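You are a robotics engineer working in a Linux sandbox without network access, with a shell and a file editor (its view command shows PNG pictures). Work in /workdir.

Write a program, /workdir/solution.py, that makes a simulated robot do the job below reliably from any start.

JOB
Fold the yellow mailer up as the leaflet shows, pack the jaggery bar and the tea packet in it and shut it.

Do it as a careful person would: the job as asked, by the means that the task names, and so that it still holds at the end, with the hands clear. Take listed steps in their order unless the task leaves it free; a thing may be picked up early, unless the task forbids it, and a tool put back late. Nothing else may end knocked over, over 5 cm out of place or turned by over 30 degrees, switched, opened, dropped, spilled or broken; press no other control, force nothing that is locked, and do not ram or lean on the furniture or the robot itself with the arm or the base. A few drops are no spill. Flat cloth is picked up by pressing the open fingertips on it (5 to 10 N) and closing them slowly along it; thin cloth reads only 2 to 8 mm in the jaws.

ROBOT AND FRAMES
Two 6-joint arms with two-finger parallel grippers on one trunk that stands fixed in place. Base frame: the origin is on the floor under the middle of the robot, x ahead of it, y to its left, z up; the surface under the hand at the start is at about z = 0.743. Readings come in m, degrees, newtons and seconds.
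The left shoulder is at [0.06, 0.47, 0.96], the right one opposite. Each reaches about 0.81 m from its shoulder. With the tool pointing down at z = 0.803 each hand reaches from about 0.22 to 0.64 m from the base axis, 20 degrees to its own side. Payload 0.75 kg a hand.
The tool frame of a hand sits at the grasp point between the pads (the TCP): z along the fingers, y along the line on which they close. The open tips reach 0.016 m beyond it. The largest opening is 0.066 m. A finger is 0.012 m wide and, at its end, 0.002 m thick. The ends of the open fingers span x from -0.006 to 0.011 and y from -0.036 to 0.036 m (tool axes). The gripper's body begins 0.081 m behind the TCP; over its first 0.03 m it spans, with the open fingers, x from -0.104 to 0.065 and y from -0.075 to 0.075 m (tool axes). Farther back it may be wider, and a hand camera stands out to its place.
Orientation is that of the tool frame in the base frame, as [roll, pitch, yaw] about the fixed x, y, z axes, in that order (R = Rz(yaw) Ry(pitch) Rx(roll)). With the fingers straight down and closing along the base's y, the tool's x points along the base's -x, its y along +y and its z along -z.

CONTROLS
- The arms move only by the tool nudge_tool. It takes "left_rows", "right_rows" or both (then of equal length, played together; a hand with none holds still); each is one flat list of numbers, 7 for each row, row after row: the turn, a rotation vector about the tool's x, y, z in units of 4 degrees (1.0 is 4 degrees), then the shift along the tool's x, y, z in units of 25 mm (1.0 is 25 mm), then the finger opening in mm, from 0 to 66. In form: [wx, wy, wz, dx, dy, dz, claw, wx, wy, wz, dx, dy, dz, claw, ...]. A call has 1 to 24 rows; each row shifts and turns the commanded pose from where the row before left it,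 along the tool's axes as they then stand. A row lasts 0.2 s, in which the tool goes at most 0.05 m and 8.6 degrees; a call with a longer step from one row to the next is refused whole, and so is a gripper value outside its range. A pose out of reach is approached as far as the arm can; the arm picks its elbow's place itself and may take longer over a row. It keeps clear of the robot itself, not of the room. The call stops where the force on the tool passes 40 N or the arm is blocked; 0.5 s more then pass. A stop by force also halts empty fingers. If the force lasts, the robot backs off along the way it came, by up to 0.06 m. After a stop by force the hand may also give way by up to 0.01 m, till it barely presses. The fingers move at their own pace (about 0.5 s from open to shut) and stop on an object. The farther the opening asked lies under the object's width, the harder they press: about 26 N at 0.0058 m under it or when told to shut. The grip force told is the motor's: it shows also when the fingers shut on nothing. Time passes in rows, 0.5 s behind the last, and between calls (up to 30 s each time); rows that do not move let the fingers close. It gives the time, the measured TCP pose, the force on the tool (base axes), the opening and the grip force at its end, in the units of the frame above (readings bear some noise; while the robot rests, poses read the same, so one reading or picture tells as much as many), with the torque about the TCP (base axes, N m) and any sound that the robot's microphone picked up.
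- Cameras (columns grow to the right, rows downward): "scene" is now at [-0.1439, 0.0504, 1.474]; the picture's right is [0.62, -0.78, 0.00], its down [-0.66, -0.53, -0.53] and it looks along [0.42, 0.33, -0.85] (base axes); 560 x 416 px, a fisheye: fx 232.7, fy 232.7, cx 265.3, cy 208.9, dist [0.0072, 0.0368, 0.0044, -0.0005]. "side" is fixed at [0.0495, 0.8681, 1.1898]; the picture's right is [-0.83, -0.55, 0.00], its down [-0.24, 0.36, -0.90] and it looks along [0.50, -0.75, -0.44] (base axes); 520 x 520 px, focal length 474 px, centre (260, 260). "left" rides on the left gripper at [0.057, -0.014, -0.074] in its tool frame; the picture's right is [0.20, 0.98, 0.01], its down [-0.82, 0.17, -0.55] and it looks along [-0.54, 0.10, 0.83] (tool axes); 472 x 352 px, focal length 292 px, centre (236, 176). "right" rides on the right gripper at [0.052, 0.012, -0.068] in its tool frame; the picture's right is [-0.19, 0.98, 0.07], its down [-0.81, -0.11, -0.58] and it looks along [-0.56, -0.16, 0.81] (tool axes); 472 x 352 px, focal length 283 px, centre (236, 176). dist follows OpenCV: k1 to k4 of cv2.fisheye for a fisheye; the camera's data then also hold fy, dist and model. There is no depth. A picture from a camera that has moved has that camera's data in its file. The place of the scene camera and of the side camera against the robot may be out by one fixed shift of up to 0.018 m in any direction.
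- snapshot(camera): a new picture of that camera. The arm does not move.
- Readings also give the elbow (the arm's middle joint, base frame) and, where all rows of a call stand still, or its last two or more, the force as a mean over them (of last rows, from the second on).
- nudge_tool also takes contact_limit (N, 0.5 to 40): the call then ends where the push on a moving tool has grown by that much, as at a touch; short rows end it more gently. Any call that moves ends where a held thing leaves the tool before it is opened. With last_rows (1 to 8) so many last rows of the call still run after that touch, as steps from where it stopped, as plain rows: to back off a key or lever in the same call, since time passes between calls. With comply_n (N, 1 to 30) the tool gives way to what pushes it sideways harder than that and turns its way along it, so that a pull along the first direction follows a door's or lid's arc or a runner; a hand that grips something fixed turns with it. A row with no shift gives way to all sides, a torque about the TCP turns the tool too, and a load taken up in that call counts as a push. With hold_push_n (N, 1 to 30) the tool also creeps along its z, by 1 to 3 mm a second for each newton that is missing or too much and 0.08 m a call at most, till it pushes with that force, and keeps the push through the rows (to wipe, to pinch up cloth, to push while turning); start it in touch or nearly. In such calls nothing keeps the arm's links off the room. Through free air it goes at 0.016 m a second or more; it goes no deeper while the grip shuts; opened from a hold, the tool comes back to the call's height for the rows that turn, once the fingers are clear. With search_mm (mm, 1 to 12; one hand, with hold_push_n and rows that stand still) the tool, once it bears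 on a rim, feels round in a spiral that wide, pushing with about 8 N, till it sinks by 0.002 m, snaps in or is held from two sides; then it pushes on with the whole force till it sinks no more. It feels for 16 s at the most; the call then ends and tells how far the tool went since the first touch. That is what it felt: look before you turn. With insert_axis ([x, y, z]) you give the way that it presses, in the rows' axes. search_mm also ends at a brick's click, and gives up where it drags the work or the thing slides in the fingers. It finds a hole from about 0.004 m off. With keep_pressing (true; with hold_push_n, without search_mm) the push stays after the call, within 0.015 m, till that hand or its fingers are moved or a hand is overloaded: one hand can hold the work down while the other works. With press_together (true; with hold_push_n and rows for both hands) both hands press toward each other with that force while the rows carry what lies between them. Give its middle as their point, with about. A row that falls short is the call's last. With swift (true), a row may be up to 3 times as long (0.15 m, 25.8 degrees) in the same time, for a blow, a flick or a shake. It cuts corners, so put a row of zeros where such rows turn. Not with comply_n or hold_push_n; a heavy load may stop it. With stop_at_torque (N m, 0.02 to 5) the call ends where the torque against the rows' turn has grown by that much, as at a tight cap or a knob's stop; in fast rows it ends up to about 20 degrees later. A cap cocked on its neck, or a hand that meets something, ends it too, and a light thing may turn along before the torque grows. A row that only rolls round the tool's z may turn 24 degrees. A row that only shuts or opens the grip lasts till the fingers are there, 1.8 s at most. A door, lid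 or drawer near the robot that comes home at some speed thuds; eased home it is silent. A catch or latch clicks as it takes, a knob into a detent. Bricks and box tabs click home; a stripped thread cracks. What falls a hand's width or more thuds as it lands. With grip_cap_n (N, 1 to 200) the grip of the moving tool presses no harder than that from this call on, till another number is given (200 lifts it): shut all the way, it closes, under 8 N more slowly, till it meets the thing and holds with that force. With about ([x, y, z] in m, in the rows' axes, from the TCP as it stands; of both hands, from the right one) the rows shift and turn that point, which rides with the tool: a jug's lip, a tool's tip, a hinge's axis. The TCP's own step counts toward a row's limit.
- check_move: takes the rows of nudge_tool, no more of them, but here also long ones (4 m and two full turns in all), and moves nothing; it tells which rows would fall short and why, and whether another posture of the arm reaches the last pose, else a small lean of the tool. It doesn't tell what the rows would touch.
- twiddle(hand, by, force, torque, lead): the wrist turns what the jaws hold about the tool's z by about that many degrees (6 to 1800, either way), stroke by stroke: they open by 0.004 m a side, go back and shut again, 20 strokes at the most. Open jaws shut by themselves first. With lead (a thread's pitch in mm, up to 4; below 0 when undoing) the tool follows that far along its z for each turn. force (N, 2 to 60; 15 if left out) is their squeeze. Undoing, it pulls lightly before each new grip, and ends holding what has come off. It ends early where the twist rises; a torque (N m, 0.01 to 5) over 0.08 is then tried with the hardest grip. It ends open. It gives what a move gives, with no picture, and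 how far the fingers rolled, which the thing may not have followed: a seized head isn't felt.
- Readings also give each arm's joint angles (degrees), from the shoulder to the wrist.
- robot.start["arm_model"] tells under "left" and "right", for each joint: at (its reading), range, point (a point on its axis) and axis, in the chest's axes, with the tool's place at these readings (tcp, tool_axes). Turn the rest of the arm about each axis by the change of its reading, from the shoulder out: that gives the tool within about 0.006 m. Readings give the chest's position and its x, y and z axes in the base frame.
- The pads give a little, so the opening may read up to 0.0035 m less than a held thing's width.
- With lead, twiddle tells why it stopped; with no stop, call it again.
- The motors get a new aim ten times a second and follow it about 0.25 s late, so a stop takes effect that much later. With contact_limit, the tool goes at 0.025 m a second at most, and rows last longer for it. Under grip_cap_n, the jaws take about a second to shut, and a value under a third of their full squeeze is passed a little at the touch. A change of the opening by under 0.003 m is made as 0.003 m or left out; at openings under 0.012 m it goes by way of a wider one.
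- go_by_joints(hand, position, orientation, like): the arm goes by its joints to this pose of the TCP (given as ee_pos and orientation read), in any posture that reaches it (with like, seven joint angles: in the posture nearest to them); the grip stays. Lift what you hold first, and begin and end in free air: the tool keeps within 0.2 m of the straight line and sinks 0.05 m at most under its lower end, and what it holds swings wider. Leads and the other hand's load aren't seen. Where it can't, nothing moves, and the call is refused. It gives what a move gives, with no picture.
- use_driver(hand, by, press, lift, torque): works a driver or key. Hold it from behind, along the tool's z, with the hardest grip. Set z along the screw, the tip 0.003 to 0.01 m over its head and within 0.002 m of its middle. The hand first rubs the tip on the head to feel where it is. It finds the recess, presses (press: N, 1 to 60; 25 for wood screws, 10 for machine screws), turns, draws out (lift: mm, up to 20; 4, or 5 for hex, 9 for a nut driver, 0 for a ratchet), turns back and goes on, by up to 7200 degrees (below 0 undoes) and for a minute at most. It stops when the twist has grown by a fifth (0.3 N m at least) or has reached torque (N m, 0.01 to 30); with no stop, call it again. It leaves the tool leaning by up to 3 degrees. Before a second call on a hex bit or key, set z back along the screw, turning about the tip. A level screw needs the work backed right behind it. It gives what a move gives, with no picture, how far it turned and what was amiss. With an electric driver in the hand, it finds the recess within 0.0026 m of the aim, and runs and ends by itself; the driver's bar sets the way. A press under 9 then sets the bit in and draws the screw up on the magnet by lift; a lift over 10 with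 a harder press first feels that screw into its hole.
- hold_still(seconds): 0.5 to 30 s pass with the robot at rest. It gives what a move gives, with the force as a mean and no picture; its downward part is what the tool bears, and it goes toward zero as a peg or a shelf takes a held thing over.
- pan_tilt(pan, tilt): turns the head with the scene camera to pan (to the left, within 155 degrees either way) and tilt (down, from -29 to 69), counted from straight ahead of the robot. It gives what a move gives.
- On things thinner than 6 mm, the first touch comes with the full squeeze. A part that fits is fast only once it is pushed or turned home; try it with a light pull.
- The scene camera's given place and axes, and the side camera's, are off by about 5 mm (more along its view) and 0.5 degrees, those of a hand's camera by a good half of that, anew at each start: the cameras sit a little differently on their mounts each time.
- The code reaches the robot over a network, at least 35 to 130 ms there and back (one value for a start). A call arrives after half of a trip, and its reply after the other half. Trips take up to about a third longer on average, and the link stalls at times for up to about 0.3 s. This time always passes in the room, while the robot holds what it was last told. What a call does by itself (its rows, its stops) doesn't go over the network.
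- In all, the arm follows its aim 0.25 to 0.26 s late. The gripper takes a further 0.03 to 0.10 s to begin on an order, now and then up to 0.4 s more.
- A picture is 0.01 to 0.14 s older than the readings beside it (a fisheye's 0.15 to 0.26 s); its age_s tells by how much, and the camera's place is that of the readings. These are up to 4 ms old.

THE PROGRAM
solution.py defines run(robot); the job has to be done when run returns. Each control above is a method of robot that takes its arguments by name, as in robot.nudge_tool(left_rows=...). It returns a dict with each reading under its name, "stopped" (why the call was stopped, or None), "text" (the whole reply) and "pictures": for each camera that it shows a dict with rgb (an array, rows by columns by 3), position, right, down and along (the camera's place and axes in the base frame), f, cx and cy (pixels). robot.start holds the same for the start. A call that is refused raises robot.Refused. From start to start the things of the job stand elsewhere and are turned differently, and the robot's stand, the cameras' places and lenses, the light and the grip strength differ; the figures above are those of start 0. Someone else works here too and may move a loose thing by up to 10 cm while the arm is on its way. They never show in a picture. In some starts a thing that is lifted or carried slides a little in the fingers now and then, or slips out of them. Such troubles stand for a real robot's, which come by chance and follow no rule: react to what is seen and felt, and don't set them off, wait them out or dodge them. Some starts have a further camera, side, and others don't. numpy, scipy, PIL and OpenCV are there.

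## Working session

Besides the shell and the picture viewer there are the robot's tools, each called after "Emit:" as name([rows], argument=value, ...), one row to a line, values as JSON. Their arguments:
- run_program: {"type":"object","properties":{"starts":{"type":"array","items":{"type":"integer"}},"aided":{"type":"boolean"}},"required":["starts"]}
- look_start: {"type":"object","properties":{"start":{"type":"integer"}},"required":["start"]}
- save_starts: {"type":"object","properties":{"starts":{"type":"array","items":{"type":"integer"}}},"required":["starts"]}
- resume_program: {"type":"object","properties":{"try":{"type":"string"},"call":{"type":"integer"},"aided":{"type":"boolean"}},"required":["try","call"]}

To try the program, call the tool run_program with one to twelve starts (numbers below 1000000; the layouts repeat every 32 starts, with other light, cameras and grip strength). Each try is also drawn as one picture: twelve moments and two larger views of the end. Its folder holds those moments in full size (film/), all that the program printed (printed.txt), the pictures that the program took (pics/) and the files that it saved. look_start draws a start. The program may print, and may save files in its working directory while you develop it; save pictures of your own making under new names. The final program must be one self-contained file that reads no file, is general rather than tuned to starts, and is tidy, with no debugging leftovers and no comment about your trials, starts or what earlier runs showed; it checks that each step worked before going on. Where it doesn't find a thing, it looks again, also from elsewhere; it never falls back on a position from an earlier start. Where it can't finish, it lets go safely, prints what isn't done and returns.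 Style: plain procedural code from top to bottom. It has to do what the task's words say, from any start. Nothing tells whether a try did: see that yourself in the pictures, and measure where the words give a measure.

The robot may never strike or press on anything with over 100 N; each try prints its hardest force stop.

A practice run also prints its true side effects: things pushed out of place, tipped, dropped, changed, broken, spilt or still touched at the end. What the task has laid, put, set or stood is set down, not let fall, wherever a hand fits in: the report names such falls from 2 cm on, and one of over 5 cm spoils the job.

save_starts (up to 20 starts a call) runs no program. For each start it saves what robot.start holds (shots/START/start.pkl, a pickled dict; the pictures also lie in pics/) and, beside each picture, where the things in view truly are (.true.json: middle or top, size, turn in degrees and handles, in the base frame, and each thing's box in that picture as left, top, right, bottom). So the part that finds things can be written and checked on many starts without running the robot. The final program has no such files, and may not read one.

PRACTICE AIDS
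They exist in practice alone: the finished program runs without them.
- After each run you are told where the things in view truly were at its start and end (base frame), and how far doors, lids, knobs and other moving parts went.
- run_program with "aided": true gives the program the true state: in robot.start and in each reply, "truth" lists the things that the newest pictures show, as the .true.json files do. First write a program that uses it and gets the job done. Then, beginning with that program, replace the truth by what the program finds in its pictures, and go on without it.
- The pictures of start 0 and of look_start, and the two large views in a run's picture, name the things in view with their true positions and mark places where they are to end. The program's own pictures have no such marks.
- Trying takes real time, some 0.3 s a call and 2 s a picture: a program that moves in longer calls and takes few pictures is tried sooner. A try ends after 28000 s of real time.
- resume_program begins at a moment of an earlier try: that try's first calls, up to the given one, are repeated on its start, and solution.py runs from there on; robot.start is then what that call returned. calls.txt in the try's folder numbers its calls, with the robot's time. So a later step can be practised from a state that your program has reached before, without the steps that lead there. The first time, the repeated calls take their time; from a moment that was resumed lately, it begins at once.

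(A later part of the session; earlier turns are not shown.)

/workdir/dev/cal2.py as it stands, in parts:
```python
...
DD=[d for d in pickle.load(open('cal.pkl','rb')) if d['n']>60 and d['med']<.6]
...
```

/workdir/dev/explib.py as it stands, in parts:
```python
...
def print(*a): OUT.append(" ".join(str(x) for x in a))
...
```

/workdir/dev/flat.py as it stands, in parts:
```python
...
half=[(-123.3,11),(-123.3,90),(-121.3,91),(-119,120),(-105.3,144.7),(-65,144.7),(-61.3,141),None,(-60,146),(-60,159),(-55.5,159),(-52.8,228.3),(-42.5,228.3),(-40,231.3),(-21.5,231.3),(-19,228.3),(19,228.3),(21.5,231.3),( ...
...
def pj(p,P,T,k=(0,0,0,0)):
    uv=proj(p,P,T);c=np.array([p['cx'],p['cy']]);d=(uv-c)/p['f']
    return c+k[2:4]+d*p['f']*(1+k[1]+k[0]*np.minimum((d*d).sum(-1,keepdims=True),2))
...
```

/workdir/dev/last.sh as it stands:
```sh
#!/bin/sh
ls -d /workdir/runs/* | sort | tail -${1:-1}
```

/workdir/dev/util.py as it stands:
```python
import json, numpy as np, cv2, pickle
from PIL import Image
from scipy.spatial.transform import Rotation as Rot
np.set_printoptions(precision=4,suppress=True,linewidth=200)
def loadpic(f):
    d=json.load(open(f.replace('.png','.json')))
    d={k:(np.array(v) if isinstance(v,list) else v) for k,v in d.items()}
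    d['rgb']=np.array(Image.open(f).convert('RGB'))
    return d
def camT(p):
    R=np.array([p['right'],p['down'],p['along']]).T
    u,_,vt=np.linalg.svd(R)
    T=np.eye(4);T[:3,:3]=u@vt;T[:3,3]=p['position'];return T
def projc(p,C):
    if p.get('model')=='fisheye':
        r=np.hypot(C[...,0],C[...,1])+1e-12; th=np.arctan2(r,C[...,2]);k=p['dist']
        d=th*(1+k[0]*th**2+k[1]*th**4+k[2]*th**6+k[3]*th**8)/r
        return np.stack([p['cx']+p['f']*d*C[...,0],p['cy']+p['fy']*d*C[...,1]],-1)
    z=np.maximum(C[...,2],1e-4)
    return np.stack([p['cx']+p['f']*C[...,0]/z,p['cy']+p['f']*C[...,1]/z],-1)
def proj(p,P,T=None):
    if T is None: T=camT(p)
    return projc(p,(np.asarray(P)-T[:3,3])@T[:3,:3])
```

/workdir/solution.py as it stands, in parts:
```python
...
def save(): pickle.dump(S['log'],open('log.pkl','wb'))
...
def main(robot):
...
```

```bash
mkdir -p /workdir/src && cd /workdir/src && cat > a_kin.py <<'E'
import numpy as np
import cv2
from scipy.ndimage import map_coordinates
from scipy.optimize import least_squares
from scipy.spatial.transform import Rotation

# Lengths are in millimetres. The work frame is the base frame lifted so that the table top is z = 0.
# A hand's pose is that of the point between the ends of its fingers.

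HANDS = ("left", "right")
SIDE = {"left": 1, "right": -1}
OTHER = {"left": "right", "right": "left"}
UPPER_ARM = np.array([59.55, 0.0, 300.0])
FOREARM = 300.0
TCP_TO_TIP = 16.0
WRIST_TO_TIP = 199.7 + TCP_TO_TIP
JOINT_RANGE = np.radians([[-175, 175], [-104, 70], [2, 178], [-175, 175], [-105, 126], [-175, 175]])
LINK_TO_TOOL = np.array([[0.0, 0, 1], [0, 1, 0], [-1, 0, 0]])


class Trouble(Exception):
    """A step of the job could not be done."""


# ---------------------------------------------------------------- geometry

def rot_x(a):
    c, s = np.cos(a), np.sin(a)
    return np.array([[1, 0, 0], [0, c, -s], [0, s, c]])


def rot_y(a):
    c, s = np.cos(a), np.sin(a)
    return np.array([[c, 0, s], [0, 1, 0], [-s, 0, c]])


def rot_z(a):
    c, s = np.cos(a), np.sin(a)
    return np.array([[c, -s, 0], [s, c, 0], [0, 0, 1]])


def unit(v):
    v = np.asarray(v, float)
    return v / (np.linalg.norm(v, axis=-1, keepdims=True) + 1e-12)


def frame(p=(0, 0, 0), R=None):
    T = np.eye(4)
    T[:3, 3] = p
    if R is not None:
        T[:3, :3] = R
    return T


def inverse(T):
    return frame(-T[:3, :3].T @ T[:3, 3], T[:3, :3].T)


def apply(T, points):
    return np.asarray(points, float) @ T[:3, :3].T + T[:3, 3]


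def turn(rotvec):
    return cv2.Rodrigues(np.asarray(rotvec, float))[0]


def turn_of(R):
    return Rotation.from_matrix(R).as_rotvec()


def small_move(x):
    """The frame of a shift (mm) and a rotation vector (degrees)."""
    return frame(x[:3], turn(np.radians(x[3:6])))


def flat_frame(x, y, heading):
    return frame((x, y, 0), rot_z(np.radians(heading)))


def heading_of(T):
    return np.degrees(np.arctan2(T[1, 0], T[0, 0]))


def blend(A, B, t):
    R = A[:3, :3] @ turn(turn_of(A[:3, :3].T @ B[:3, :3]) * t)
    return frame(A[:3, 3] * (1 - t) + B[:3, 3] * t, R)


def attitude(towards, tilt, roll):
    """Tool axes: the fingers lean `tilt` from straight down, pointing `towards` that heading.
    With no roll the jaws close level and the hand camera is on the side that they lean from."""
    down = np.diag([-1.0, 1, -1])
    return rot_z(np.radians(towards)) @ rot_y(-np.radians(tilt)) @ rot_z(np.radians(roll)) @ down


# ---------------------------------------------------------------- arm model

def shoulder(hand):
    return np.array([60.2, SIDE[hand] * 470 - 0.1, 960.0])


def chain(hand, q):
    """The tip's pose in the base frame, with each joint's axis and a point on it."""
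    s = -SIDE[hand]
    R1 = rot_z(s * q[0])
    R2 = R1 @ rot_y(q[1])
    R3 = R2 @ rot_y(q[2] - np.pi / 2)
    R4 = R3 @ rot_x(s * q[3])
    R5 = R4 @ rot_y(q[4])
    root = shoulder(hand)
    elbow = root + R2 @ UPPER_ARM
    wrist = elbow + R3[:, 0] * FOREARM
    tip = frame(wrist + R5[:, 0] * WRIST_TO_TIP, R5 @ rot_x(s * q[5]) @ LINK_TO_TOOL)
    axes = np.array([[0, 0, s], R1[:, 1], R1[:, 1], s * R3[:, 0], R4[:, 1], s * R5[:, 0]])
    return tip, axes, np.array([root, root, elbow, wrist, wrist, wrist])


def solve_arm(hand, T, near=None):
    """Joint angles for a tip pose in the base frame, or None where it is too far."""
    s = -SIDE[hand]
    w = T[:3, 3] - T[:3, 2] * WRIST_TO_TIP - shoulder(hand)
    a, b, d = np.linalg.norm(UPPER_ARM), FOREARM, np.linalg.norm(w)
    if d >= a + b:
        return None
    waist, r = np.arctan2(w[1], w[0]), np.hypot(w[0], w[1])
    lift = (np.arctan2(r, w[2]) - np.arccos((a * a + d * d - b * b) / (2 * a * d))
            - np.arctan2(UPPER_ARM[0], UPPER_ARM[2]))
    pitch = np.arctan2(-w[2], r) + np.arccos((b * b + d * d - a * a) / (2 * b * d))
    M = (rot_z(waist) @ rot_y(pitch)).T @ T[:3, :3] @ LINK_TO_TOOL.T
    options = [np.array([s * waist, lift, pitch - lift + np.pi / 2, s * np.arctan2(f * M[1, 0], -f * M[2, 0]),
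                         f * np.arccos(np.clip(M[0, 0], -1, 1)), s * np.arctan2(f * M[0, 1], f * M[0, 2])])
               for f in (1, -1)]
    return options[0] if near is None else min(options, key=lambda q: np.abs(q - near).sum())


def joint_margin(q):
    if q is None:
        return -90.0
    return np.degrees(min((q - JOINT_RANGE[:, 0]).min(), (JOINT_RANGE[:, 1] - q).min()))


E
cat > b_move.py <<'E'
# ---------------------------------------------------------------- moving

STICTION = np.radians([0.13, 1.05, 0.38, 0.15, 0.2, 0.15])
SAG = np.radians([0, 2.9, 0.9, 6.0, 3.3, 0]) / 1000
STIFFNESS = np.array([150.0, 265, 227, 78, 37, 10]) * 1000

state = {}
arms = {}


def begin(robot):
    state.clear()
    state.update(robot=robot, reading=robot.start)
    for hand in HANDS:
        arms[hand] = dict(base=frame((0, 0, -741)), offsets=np.zeros(6), mount=np.eye(4), lead=np.zeros(6),
                          opening=min(66.0, robot.start[hand + "_width"] * 1000), push=np.zeros(3))
        forget_aim(hand)


def call(name, **arguments):
    reply = getattr(state["robot"], name)(**arguments)
    if "left_ee_pos" in reply:
        state["reading"] = reply
    return reply


def read_pose(hand):
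    r = state["reading"]
    R = Rotation.from_euler("xyz", r[hand + "_orientation"], degrees=True).as_matrix()
    return frame(np.array(r[hand + "_ee_pos"]) * 1000 + R[:, 2] * TCP_TO_TIP, R)


def read_joints(hand):
    coarse = np.radians(np.delete(state["reading"][hand + "_joint angles"], 2))
    fine = solve_arm(hand, read_pose(hand), coarse)
    return coarse if fine is None or np.abs(fine - coarse).max() > np.radians(0.5) else fine


def pose_at(hand, q):
    return arms[hand]["base"] @ chain(hand, q + arms[hand]["offsets"])[0]


def joints_for(hand, T, near=None):
    q = solve_arm(hand, inverse(arms[hand]["base"]) @ T, near)
    return None if q is None else q - arms[hand]["offsets"]


def pose(hand):
    return pose_at(hand, read_joints(hand))


def force(hand):
    r = state["reading"]
    return np.array(r.get(hand + "_mean force", r[hand + "_ft_force"]))


def droop(hand, q):
    tip, axes, points = chain(hand, q)
    weight_at = tip[:3, 3] - tip[:3, 2] * 126
    return SAG * np.einsum("ij,ij->i", np.cross(weight_at - points, [0, 0, -1]), axes)


def forget_aim(hand):
    arm, q = arms[hand], read_joints(hand)
    arm.update(q=q, goal=pose_at(hand, q), aim=chain(hand, q - droop(hand, q))[0], lead=np.zeros(6),
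               push=np.zeros(3))


def rows_for(hand, steps):
    """Rows that lead through (joints, opening, push) steps, aiming ahead by what friction and load hold back."""
    arm, rows = arms[hand], []
    before = arm["q"] if arm["push"].any() else read_joints(hand)
    for q, opening, push in steps:
        moving = np.abs(q - before) > np.radians(0.06)
        arm["lead"] = np.where(moving, np.sign(q - before) * STICTION, arm["lead"])
        before = np.where(moving, q, before)
        tip, axes, points = chain(hand, q)
        strain = np.cross(axes, tip[:3, 3] - points) @ push / STIFFNESS
        aim = chain(hand, q + arm["lead"] - droop(hand, q) + strain)[0]
        step = inverse(arm["aim"]) @ aim
        excess = max(np.linalg.norm(step[:3, 3]) / 46, np.degrees(np.linalg.norm(turn_of(step[:3, :3]))) / 8.4, 1)
        step = blend(np.eye(4), step, 1 / excess)
        arm.update(aim=arm["aim"] @ step, q=q, opening=opening, push=np.asarray(push, float))
        step = frame((0, 0, TCP_TO_TIP)) @ step @ frame((0, 0, -TCP_TO_TIP))
        rows += [*np.degrees(turn_of(step[:3, :3])) / 4, *step[:3, 3] / 25, np.clip(opening, 0, 66)]
    arm["goal"] = pose_at(hand, arm["q"])
    return [float(v) for v in rows]


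def learn_aim(hand, gain):
    """What a free move fell short by is taken as an error in where the command was believed to be."""
    arm = arms[hand]
    miss = inverse(chain(hand, arm["q"])[0]) @ read_pose(hand)
    if np.linalg.norm(miss[:3, 3]) < 25:
        arm["aim"] = arm["aim"] @ blend(np.eye(4), miss, gain)


def play(tracks, free=False, **options):
    """Run the hands' steps together. Returns why the robot stopped, or None."""
    count = max(len(steps) for steps in tracks.values())
    tracks = {hand: steps + steps[-1:] * (count - len(steps)) for hand, steps in tracks.items()}
    for first in range(0, count, 24):
        rows = {hand + "_rows": rows_for(hand, steps[first:first + 24]) for hand, steps in tracks.items()}
        reply = call("nudge_tool", **rows, **options)
        if reply["stopped"]:
            for hand in HANDS:
                forget_aim(hand)
            return reply["stopped"]
    if free:
        for hand in tracks:
            learn_aim(hand, 0.5)
    return None


def line_steps(hand, way, speed):
    """Steps along straight lines through waypoints (pose, opening[, push])."""
    arm = arms[hand]
    T, q, opening, push = arm["goal"], arm["q"], arm["opening"], arm["push"]
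    steps = []
    for point in way:
        goal, new_opening = point[:2]
        new_push = np.asarray(point[2], float) if len(point) > 2 else np.zeros(3)
        angle = np.degrees(np.linalg.norm(turn_of(T[:3, :3].T @ goal[:3, :3])))
        count = int(max(np.linalg.norm(goal[:3, 3] - T[:3, 3]) / (speed * 0.2), angle / 5)) + 1
        for i in range(1, count + 1):
            t = i / count
            q = joints_for(hand, blend(T, goal, t), q)
            if joint_margin(q) < 0:
                raise Trouble("a pose is out of the %s arm's reach" % hand)
            steps.append((q, opening + (new_opening - opening) * t, push + (new_push - push) * t))
        T, opening, push = goal, new_opening, new_push
    return steps


def joint_steps(hand, postures, opening):
    q, steps = arms[hand]["q"], []
    for goal in postures:
        marks = [chain(hand, q + (goal - q) * t)[0] for t in np.linspace(0, 1, 9)]
        moves = [inverse(A) @ B for A, B in zip(marks, marks[1:])]
        count = int(8 * max(max(np.linalg.norm(M[:3, 3]) / 30, np.degrees(np.linalg.norm(turn_of(M[:3, :3]))) / 6.5)
                            for M in moves)) + 1
        count = max(count, int(np.degrees(np.abs(goal - q).max()) / 9) + 1)
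        steps += [(q + (goal - q) * i / count, opening, np.zeros(3)) for i in range(1, count + 1)]
        q = goal
    return steps


def move(hand, way, speed=100, free=False, **options):
    return play({hand: line_steps(hand, way, speed)}, free, **options)


def settle(hand, within=0.8):
    """Repeat the aim in free air till the tip is there."""
    arm = arms[hand]
    for _ in range(4):
        if np.linalg.norm(pose(hand)[:3, 3] - arm["goal"][:3, 3]) < within:
            break
        play({hand: [(arm["q"], arm["opening"], np.zeros(3))]}, free=True)


E
cat > ../dev/dbg.py <<'E'
import pickle
np.set_printoptions(precision=1,suppress=True,linewidth=220)
OUT=[];LOG=[];TRUTH={};FRESH=set()
def say(*a): OUT.append(" ".join(str(x) for x in a))
SHORT={'front wall':'F','back wall':'B','lid':'lid','tuck flap':'tuck','left outer wall':'Lo','left wall top':'Lt','left inner wall':'Li','right outer wall':'Ro','right wall top':'Rt','right inner wall':'Ri','left front ear':'Lfe','left back ear':'Lbe','right front ear':'Rfe','right back ear':'Rbe','left lid wing':'Lw','right lid wing':'Rw'}
LONG={v:'yellow mailer '+k for k,v in SHORT.items()}
def _note(r,name):
    FRESH.clear()
    for t in r.get('truth',[]): TRUTH[t['name']]=t; FRESH.add(t['name'])
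    import copy
    LOG.append(dict(tag=name,arms=copy.deepcopy(arms),state=copy.deepcopy({k:v for k,v in state.items() if k not in('robot','reading','views')}),**r))
    if r['stopped']: say('  STOP',len(LOG)-1,r['stopped'][:100])
    for l in r['text'].split('\n'):
        if 'sound' in l or 'heard' in l or 'click' in l: say('  HEARD',len(LOG)-1,l)
_call=call
def call(name,**a):
    r=_call(name,**a);_note(r,name);return r
def ang(n): return TRUTH[LONG[n]]['now'] if LONG[n] in TRUTH else np.nan
def true_frame():
    loc={'':(0,0),' back wall':(59,0),' front wall':(-59,0),' left outer wall':(0,93.3),' right outer wall':(0,-93.3)}
    ks=[k for k in loc if 'yellow mailer'+k in FRESH]
    A=np.array([complex(*loc[k]) for k in ks]);B=np.array([complex(*TRUTH['yellow mailer'+k]['pivot' if k else 'centre'][:2]) for k in ks])*1000
    a=np.angle(((B-B.mean())*np.conj(A-A.mean())).sum()+3000*np.exp(1j*np.radians(TRUTH['yellow mailer']['yaw']+90)));c=B.mean()-A.mean()*np.exp(1j*a)
    return flat_frame(c.real,c.imag,np.degrees(a))
def st(tag='',*hands):
    s=''
    if TRUTH:
        M=true_frame();D=inverse(state.get('box',M))@M
        s=f"M{D[:2,3]} {heading_of(D):.1f} t{TRUTH['yellow mailer']['tilt']} | "+' '.join(f"{v}={ang(v):.0f}" for v in LONG if LONG[v] in FRESH and abs(ang(v))>0.5)
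    else: M=state['box']
    say(len(LOG)-1,tag,*[f"{h[0]}{(inverse(M)@pose(h))[:3,3]} f{(M[:3,:3].T@force(h)).round().astype(int)}" for h in hands],s)
def snap(*cams):
    for c in cams: call('snapshot',camera=c)
def run(robot):
    begin(robot)
    if RESUME:
        import base64
        d=pickle.loads(base64.b64decode(RESUME));arms.update(d['arms']);state.update(d['state']);LOG.extend([None]*d['n'])
    _note(robot.start,'start')
    try: main()
    except Exception:
        import traceback; say(traceback.format_exc()[-900:])
    finally:
        pickle.dump(LOG,open('log.pkl','wb')); open('out.txt','w').write('\n'.join(OUT)+'\n')
E
cat > ../dev/build.py <<'E'
import sys,glob,pickle,base64
# build.py experiment.py [run call]
s=''.join(open(f).read() for f in sorted(glob.glob('/workdir/src/*.py')))
if len(sys.argv)>1:
    R=''
    if len(sys.argv)>2:
        n=int(sys.argv[3]);e=pickle.load(open(glob.glob(f'/workdir/runs/{sys.argv[2]}*/log.pkl')[0],'rb'))[n]
        R=base64.b64encode(pickle.dumps(dict(arms=e['arms'],state=e['state'],n=n))).decode()
    s+=f'RESUME={R!r}\n'+open('/workdir/dev/dbg.py').read()+''.join(open('/workdir/dev/'+f).read() for f in sys.argv[1].split(','))
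open('/workdir/solution.py','w').write(s.rstrip()+'\n')
compile(s,'solution.py','exec')
E
cd ../dev; cat > fing.py <<'E'
from util import *
D=pickle.load(open('cal.pkl','rb'))
ims=[]
for run in('009_start1','009_start3'):
  for h in('left','right'):
    a=np.array([d['p']['rgb'] for d in D if d['run']==run and d['h']==h]).astype(float)
    ims.append(a.mean(0))
im=np.vstack([np.hstack(ims[:2]),np.hstack(ims[2:])])
Image.fromarray(((im/255)**.6*255).astype(np.uint8)).resize((1416,1056),Image.BICUBIC).save('m.png')
E
python3 fing.py
```

```text
(no output)
```

View /workdir/dev/m.png

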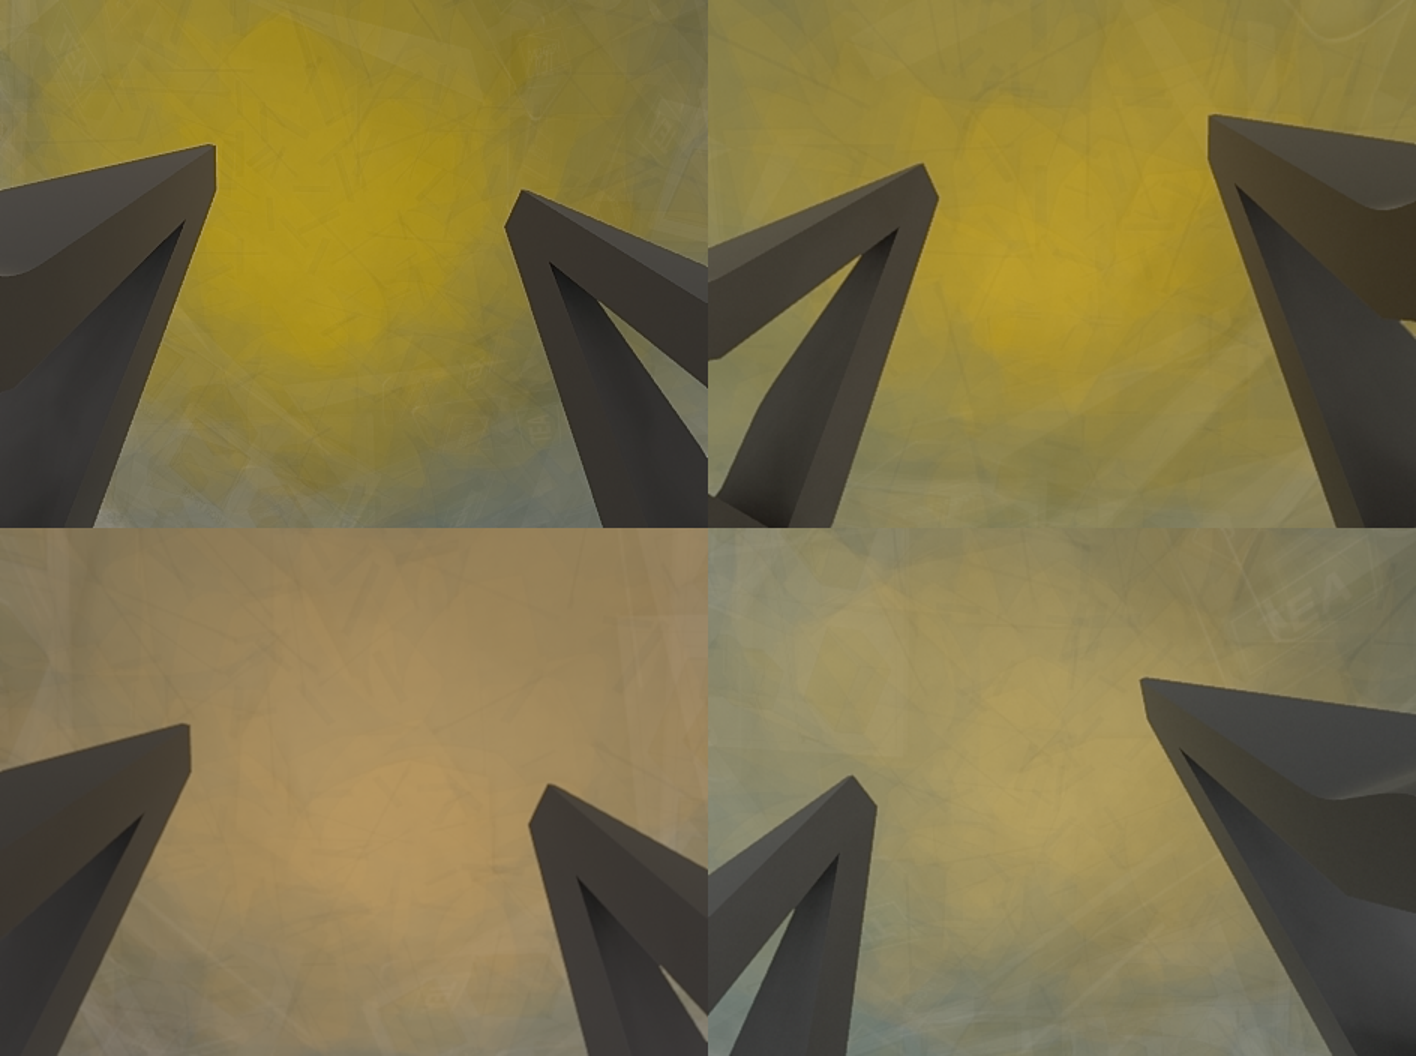

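```bash
cd /workdir/src && cat > c_model.py <<'E'
# ---------------------------------------------------------------- the mailer

# The mailer's own frame: x from the front wall towards the lid, y to the left, origin under the floor's middle.
CARD = 3.0
HALF_DEPTH, HALF_WIDTH, WALL = 59.0, 93.3, 65.0
EAR_CREASE, TOP_CREASE, INNER_CREASE, WING_CREASE = 90.0, 158.3, 165.1, 82.0
LID_CREASE, TUCK_CREASE = 124.2, 238.3


def mirrored(half):
    return half + [(x, -y) for x, y in half[::-1]]


def build_panels():
    """name -> (parent, point on the crease, axis of the fold, outline), all on the flat blank."""
    panels = {
        "floor": (None, (0, 0), (1, 0), mirrored([(-59, 93.3), (59, 93.3)])),
        "front": ("floor", (-59, 0), (0, 1), mirrored([(-123.3, 90), (-59, 90)])),
        "back": ("floor", (59, 0), (0, -1), mirrored([(59, 90), (LID_CREASE, 90)])),
        "lid": ("back", (LID_CREASE, 0), (0, -1), mirrored([(LID_CREASE, 82), (TUCK_CREASE, 82)])),
        "tuck": ("lid", (TUCK_CREASE, 0), (0, -1), mirrored(
            [(TUCK_CREASE, 78.4), (277, 78.4), (284.3, 76.8), (290.3, 73.2), (295.7, 67.2), (298.6, 57)])),
    }
    ear = [(61.3, 90), (61.3, 141), (65, 144.7), (105.3, 144.7), (119, 120), (121.3, 90)]
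    wing = [(126, 82), (127.5, 92), (131, 99.5), (138.3, 110), (148.5, 120.2), (164.7, 132.2), (175.5, 138.7),
            (212.8, 138.7), (233, 82)]
    for side, s in SIDE.items():
        for name, parent, crease, outline in (
                ("outer", "floor", HALF_WIDTH, [(-59.7, 93.3), (-59.7, 158.7), (59.7, 158.7), (59.7, 93.3)]),
                ("top", side + " outer", TOP_CREASE, [(-55.5, 158.3), (-55.5, 165.1), (55.5, 165.1), (55.5, 158.3)]),
                ("inner", side + " top", INNER_CREASE,
                 [(-55.3, 165.1), (-52.8, 228.3), (52.8, 228.3), (55.3, 165.1)]),
                ("front ear", "front", EAR_CREASE, [(-x, y) for x, y in ear]),
                ("back ear", "back", EAR_CREASE, ear),
                ("wing", "lid", WING_CREASE, wing)):
            panels[side + " " + name] = (parent, (0, s * crease), (s, 0), [(x, s * y) for x, y in outline])
    return {name: (parent, np.array([*point, CARD / 2]), np.array([*axis, 0.0]),
                   np.c_[outline, np.full(len(outline), CARD / 2)])
            for name, (parent, point, axis, outline) in panels.items()}


PANELS = build_panels()


def panel_frames(box, folds):
    """Where each panel of the flat blank has got to, for fold angles in degrees."""
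    frames = {None: box}
    for name, (parent, point, axis, _) in PANELS.items():
        R = turn(axis * np.radians(folds.get(name, 0)))
        frames[name] = frames[parent] @ frame(point - R @ point, R)
    del frames[None]
    return frames


def slab(name):
    outline = PANELS[name][3]
    return np.vstack([outline + [0, 0, CARD / 2], outline - [0, 0, CARD / 2]])


def build_rims():
    """Points along both faces' rims of each panel, with their directions. The notch and the tabs are left out."""
    rims = {}
    for name, (_, _, _, outline) in PANELS.items():
        points, directions = [], []
        for a, b in zip(outline, np.roll(outline, -1, axis=0)):
            count = int(np.linalg.norm(b - a) / 5)
            for t in (np.arange(count) + 0.5) / max(count, 1):
                p = a + (b - a) * t
                if (p[0] < -120 and abs(p[1]) < 15) or (abs(p[1]) > 227 and 16 < abs(p[0]) < 45):
                    continue
                points += [p + [0, 0, CARD / 2], p - [0, 0, CARD / 2]]
                directions += [unit(b - a)] * 2
        rims[name] = np.array(points), np.array(directions)
    return rims


RIMS = build_rims()
RIM_PANEL = np.concatenate([[name] * len(points) for name, (points, _) in RIMS.items()])


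def rim_points(box, folds):
    frames = panel_frames(box, folds)
    return (np.vstack([apply(frames[name], points) for name, (points, _) in RIMS.items()]),
            np.vstack([directions @ frames[name][:3, :3].T for name, (_, directions) in RIMS.items()]))


E
cd ../dev; cat > cal4.py <<'E'
from cal2 import *
import glob
ns={};exec(''.join(open(f).read() for f in sorted(glob.glob('/workdir/src/*.py'))),ns)
out={}
mm=lambda T:ns['frame'](T[:3,3]*1000,T[:3,:3])
for run in('009_start1','009_start3'):
  for h in('left','right'):
    D=[d for d in DD if d['run']==run and d['h']==h];M=mm(D[0]['M']);z=M[2,3]-3;M[2,3]=0
    def model(x): return dict(base=M@ns['small_move'](x[12:])@np.linalg.inv(M)@ns['frame']((0,0,-z)),offsets=np.radians(x[:6]),mount=ns['frame']((0,0,-16))@mm(D[0]['mount'])@ns['small_move'](x[6:12]))
    def f(x):
        m=model(x);o=[]
        for d in D:
            T=np.linalg.inv(M)@m['base']@ns['chain'](h,d['q']+m['offsets'])[0]@m['mount']
            o.append(((pj(d['p'],d['P']*1000+[0,0,3],T)-d['e'])*d['nn']).sum(1))
        return np.concatenate(o+[x/([2]*6+[3,3,6,.3,.3,.3,5,5,5,.5,.5,.5])*2])
    s=least_squares(f,np.zeros(18),max_nfev=6);print(s.fun.std(),s.x);out[run[-1],h]=model(s.x)
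pickle.dump(out,open('calib.pkl','wb'))
np.set_printoptions(precision=8)
open('cal1.py','w').write('array=np.array\ndef use_cal():\n'+''.join(f"    arms[{h!r}].update({out['1',h]!r});forget_aim({h!r})\n" for h in('left','right')))
tips={('1','left'):[(215,145),(216,190),(521,191),(505,226)],('1','right'):[(923,164),(938,197),(1209,116),(1208,160)],('3','left'):[(189,725),(191,770),(548,785),(529,824)],('3','right'):[(853,776),(877,806),(1141,681),(1148,718)]}
for (s,h),pts in tips.items():
    p=[d for d in DD if d['run'][-1]==s and d['h']==h][0]['p'];T=out[s,h]['mount'];o=[]
    for k,(u,v) in enumerate(pts):
        d=T[:3,:3]@[(u/1.5%472-236)/p['f'],(v/1.5%352-176)/p['f'],1];o.append((T[:3,3]-d*T[2,3]/d[2])[:2].round(1))
    print(s,h,T[:3,3].round(1),p['f'],*o)
E
python3 cal4.py
```

```text
0.5333201640336406 [ 0.45  0.01  0.16 -1.9   1.24  1.16  0.48  0.99 -1.89 -0.1   0.22  0.12  2.75 -2.34 -0.96 -0.05 -0.32 -0.19]
0.5589050558928395 [-1.36  0.31  0.12  3.45  1.18 -3.04  1.91  3.35  2.58  0.06 -0.1  -0.21  3.22 -0.08  4.67  0.58 -0.55  0.16]
0.5927017659628658 [ 1.16  0.36  0.01 -3.51 -0.9  -3.58 -1.42 -2.4   7.05 -0.15 -0.26 -0.06 -1.45 -2.38  1.26  0.13 -0.59  0.15]
0.5889946937231829 [ 0.16  0.24 -0.2  -0.28 -0.74  2.26  1.87 -0.43  3.29 -0.19 -0.11 -0.07 -2.16  0.45  1.44  0.23 -0.18 -0.22]
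1 left [ 46.9 -17.1 -85. ] 292.0 [  8.2 -33.4] [ -2.  -33.3] [ 7.5 33. ] [-1.9 33.1]
1 right [ 44.2  19.1 -89.3] 276.8 [  7.6 -33. ] [ -1.7 -33. ] [ 8.1 33.7] [-1.9 33.6]
3 left [ 51.7 -10.  -76.7] 327.0 [  8.4 -32.9] [ -0.9 -32.6] [ 7.9 33.1] [-1.4 33.1]
3 right [ 51.2  20.7 -83.6] 290.5 [  7.6 -33.2] [ -2.  -33.1] [ 7.4 33.6] [-1.8 33.5]
```

```bash
cd /workdir
cat > dev/x.py <<'E'
def P(p,R,off=(3.1,0,0)): return state['box']@frame(np.array(p,float)-R@off,R)
def jgo(**t):
    return play({h:joint_steps(h,[joints_for(h,T)],w) for h,(T,w) in t.items()},free=True)
def D(v): return state['box'][:3,:3]@np.array(v,float)
def setup():
    use_cal();state['box']=true_frame()
E
cat > dev/e2.py <<'E'
def main():
    setup()
    Rr=attitude(90,30,0)
    w=30;Rl=attitude(-90,50,90);sg=-np.sign(Rl[2,1]);o=(3.1,sg*(w/2+1),0)
    L=lambda y,z:P([0,y,z],Rl,o)
    jgo(left=(L(250,50),w),right=(P([0,-55,50],Rr),66))
    move('right',[(P([0,-55,8],Rr,(8,0,0)),66)],free=True);settle('right');st('r','right')
    move('right',[(P([0,-55,3],Rr,(8,0,0)),66),(P([0,-55,3],Rr,(8,0,0)),66,(0,0,-18))],speed=20);st('r','right')
    state['box']=true_frame()
    def s2(t): st(f"{t} {apply(inverse(state['box'])@pose('left'),o)} f{force('left').round()}")
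    for F,v in((4,20),(8,20),(4,80),(8,80)):
        move('left',[(L(232,4),w)],free=True);settle('left');s2('near')
        if F==4 and v==20:snap('left')
        move('left',[(L(231,0),w,(0,0,-1))],speed=10);s2('down')
        move('left',[(L(229,0),w,D((0,-F,0)))],speed=5);s2('in')
        for z in((4,8,12,16) if v==20 else (16,)):
            move('left',[(L(229-z*z/140,z),w,D((0,-F,0)))],speed=v);s2('up')
        move('left',[(L(245,16),w)]);s2('off')
        if ang('Li')+ang('Lt')>8: break
        move('left',[(L(245,30),w),(L(215,30),w),(L(215,3),w,(0,0,-4)),(L(215,15),w),(L(235,15),w)]);s2('flat')
        state['box']=true_frame()
E
python3 dev/build.py cal1.py,x.py,e2.py
```

```text
(no output)
```

Emit:
run_program(starts=[1], aided=true)

```text
start 1: the program ran to its end; ended at 54 s after 49 calls; force stops 0; side effects: tea mailer is still touched; picture: runs/011_start1/film.png
truly, at the start (base frame, m): yellow mailer middle [0.332, -0.007, 0.744], turned -81.0 degrees; jaggery bar middle [0.347, -0.326, 0.756], turned -119.0 degrees; yellow mailer inside top [0.336, -0.007, 0.745], turned -81.0 degrees; tea packet middle [0.431, -0.342, 0.757], turned 80.0 degrees; yellow mailer back wall middle [0.423, 0.007, 0.744], turned to -0.0 degrees (shut 90.0, open 0.0); parcel tray middle [0.389, -0.334, 0.749], turned -100.0 degrees; yellow mailer left outer wall middle [0.313, 0.117, 0.744], turned to -0.0 degrees (shut 90.0, open 0.0); yellow mailer left back ear middle [0.404, 0.121, 0.744], turned to 0.0 degrees (shut 90.0, open 0.0); yellow mailer right inner wall middle [0.362, -0.202, 0.744], turned to 0.0 degrees (shut 90.0, open 0.0); yellow mailer front wall middle [0.242, -0.021, 0.744], turned to 0.0 degrees (shut 90.0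, open 0.0); yellow mailer left wall top middle [0.308, 0.153, 0.744], turned to 0.0 degrees (shut 90.0, open 0.0); yellow mailer right wall top middle [0.357, -0.167, 0.744], turned to 0.0 degrees (shut 90.0, open 0.0); yellow mailer left front ear middle [0.226, 0.094, 0.744], turned to -0.0 degrees (shut 90.0, open 0.0); yellow mailer lid middle [0.512, 0.02, 0.744], turned to -0.0 degrees (shut 90.0, open 0.0); yellow mailer right back ear middle [0.439, -0.109, 0.744], turned to 0.0 degrees (shut 90.0, open 0.0); yellow mailer right outer wall middle [0.351, -0.132, 0.744], turned to -0.0 degrees (shut 90.0, open 0.0)
truly, at the end (base frame, m): yellow mailer middle [0.333, -0.008, 0.744], turned -82.0 degrees; jaggery bar middle [0.347, -0.326, 0.756], turned -119.0 degrees; yellow mailer inside top [0.337, -0.008, 0.745], turned -82.0 degrees; tea packet middle [0.431, -0.342, 0.757], turned 80.0 degrees; yellow mailer left inner wall middle [0.304, 0.187, 0.744], turned to 0.1 degrees (shut 90.0, open 0.0); yellow mailer right outer wall middle [0.352, -0.133, 0.744], turned to 0.0 degrees (shut 90.0, open 0.0); yellow mailer left wall top middle [0.31, 0.152, 0.744], turned to -0.1 degrees (shut 90.0, open 0.0); yellow mailer right wall top middle [0.357, -0.169, 0.744], turned to -0.0 degrees (shut 90.0, open 0.0); yellow mailer front wall middle [0.243, -0.022, 0.744], turned to 0.0 degrees (shut 90.0, open 0.0); yellow mailer back wall middle [0.424, 0.005, 0.744], turned to 0.0 degrees (shut 90.0, open 0.0); yellow mailer right back ear middle [0.439, -0.11, 0.744], turned to 0.0 degrees (shut 90.0, open 0.0); yellow mailer right front ear middle [0.261, -0.137, 0.744], turned to 0.0 degrees (shut 90.0, open 0.0); yellow mailer left outer wall middle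 [0.315, 0.116, 0.744], turned to 0.3 degrees (shut 90.0, open 0.0); yellow mailer right inner wall middle [0.362, -0.203, 0.744], turned to -0.0 degrees (shut 90.0, open 0.0); yellow mailer left back ear middle [0.405, 0.12, 0.744], turned to 0.0 degrees (shut 90.0, open 0.0); yellow mailer left front ear middle [0.227, 0.093, 0.744], turned to 0.0 degrees (shut 90.0, open 0.0)
truly, parts that move: yellow mailer back wall turns from 90 (shut) to 0 (open) degrees: -0 at the start, -0 to -0 on the way, 0 at the end; yellow mailer left outer wall turns from 90 (shut) to 0 (open) degrees: -0 at the start, -0 to 0.6 on the way, 0.3 at the end; yellow mailer left back ear turns from 90 (shut) to 0 (open) degrees: 0 at the start, 0 to 0 on the way, 0 at the end; yellow mailer right inner wall turns from 90 (shut) to 0 (open) degrees: 0 at the start, 0 to 0 on the way, -0 at the end; yellow mailer front wall turns from 90 (shut) to 0 (open) degrees: 0 at the start, 0 to 0 on the way, 0 at the end; yellow mailer left wall top turns from 90 (shut) to 0 (open) degrees: 0 at the start, -0.1 to 7.3 on the way, -0.1 at the end; yellow mailer right wall top turns from 90 (shut) to 0 (open) degrees: 0 at the start, 0 to 0 on the way, -0 at the end; yellow mailer left front ear turns from 90 (shut) to 0 (open) degrees: -0 at the start, -0 to -0 on the way, 0 at the end
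```

```bash
cd /workdir && cat $(dev/last.sh)/out.txt | cut -c1-260
```

```text
6 r r[ -0.3 -48.9  10.7] f[-1  0 -4] M[0. 0.] 0.0 t0 | 
7 r r[  0.2 -48.5   6.4] f[ 1 -1 18] M[0. 0.] 0.0 t0 | 
11 near [ -0.5 232.3   3.8] f[-2.  1. -3.] M[0. 0.] 0.0 t0 | 
13 down [  0.8 231.6  -0.5] f[-5.  7. 11.] M[0. 0.] 0.0 t0 | 
14 in [  1.3 227.7   0.2] f[-2.  7.  3.] M[0. 0.] 0.0 t0 | 
15 up [  0.8 227.1   5.3] f[ 1.  6. -5.] M[0. 0.] 0.0 t0 | Lt=1 Li=2
16 up [  0.6 226.8   9.5] f[ 1.  5. -5.] M[0. 0.] 0.0 t0 | Lt=3 Li=3
17 up [  0.8 226.2  14.6] f[ 0.  5. -5.] M[0. 0.] 0.0 t0 | Lt=5 Li=5
18 up [  0.8 225.4  18.2] f[ 1.  4. -4.] M[ 0.2 -0. ] 0.2 t0 | Lo=1 Lt=6 Li=6
19 off [  2.  242.2  18.6] f[ 3. -1. -4.] M[ 0.2 -0. ] 0.2 t0 | 
20 flat [  0.1 231.4  16.8] f[ 2. -0. -3.] M[ 0.2 -0. ] 0.2 t0 | 
21 near [ -0.4 232.2   4. ] f[-2.  2.  3.] M[0. 0.] -0.0 t0 | 
22 down [  0.1 231.4  -0.1] f[-3.  4.  7.] M[0. 0.] -0.0 t0 | 
23 in [ -0.1 227.3   1. ] f[-4. 11.  3.] M[0. 0.] -0.0 t0 | 
24 up [ -0.3 226.5   5.5] f[ 0. 13. -5.] M[-0.1 -0.4] -0.1 t0 | Lt=1 Li=2
25 up [  0.1 225.9  10.5] f[-2. 12. -3.] M[ 0.3 -0.7] -0.2 t0 | Lt=4 Li=4
26 up [ -0.2 225.1  14.9] f[-2. 12. -3.] M[ 0.3 -0.7] -0.2 t0 | Lt=5 Li=6
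27 up [  0.3 224.1  19.3] f[-2. 13. -1.] M[ 0.3 -0.9] -0.2 t0 | Lt=7 Li=8
28 off [  1.8 243.2  18.2] f[ 3. -2. -5.] M[ 0.3 -0.9] -0.2 t0 | 
29 flat [  1.1 233.2  18. ] f[ 4. -1. -4.] M[ 0.3 -0.9] -0.2 t0 | 
34 near [ -1.1 232.6   3. ] f[ 1. -1.  1.] M[0.  0.2] -0.0 t0 | 
35 down [ -0.2 231.5  -0.5] f[-5.  6. 12.] M[0.  0.2] -0.0 t0 | 
36 in [  0.1 228.3  -0.1] f[-2.  7.  6.] M[0.  0.2] -0.0 t0 | 
37 up [ -0.4 226.   16.6] f[-0.  8. -4.] M[0.  0.2] -0.0 t0 | Lt=6 Li=6
38 off [ -0.4 241.5  17.9] f[ 1. -2. -4.] M[0.  0.2] -0.0 t0 | 
39 flat [  0.4 231.   15.2] f[ 3. -1. -4.] M[0.  0.2] -0.0 t0 | 
44 near [ -1.9 232.1   3.4] f[-1.  1. -4.] M[0. 0.] 0.0 t0 | 
45 down [ -0.8 231.7  -0.3] f[-3.  4.  8.] M[0. 0.] 0.0 t0 | 
46 in [ -0.3 227.8   0.9] f[-2. 10.  3.] M[0. 0.] 0.0 t0 | 
47 up [ -1.5 224.1  19.4] f[-2. 10. -3.] M[ 0.5 -0.7] -0.4 t0 | Lt=7 Li=8
48 off [  1.1 243.7  17. ] f[ 4. -2. -5.] M[ 0.5 -0.7] -0.4 t0 | 
49 flat [ -0.3 232.6  17.9] f[ 3. -0. -5.] M[ 0.5 -0.7] -0.4 t0 | 
```

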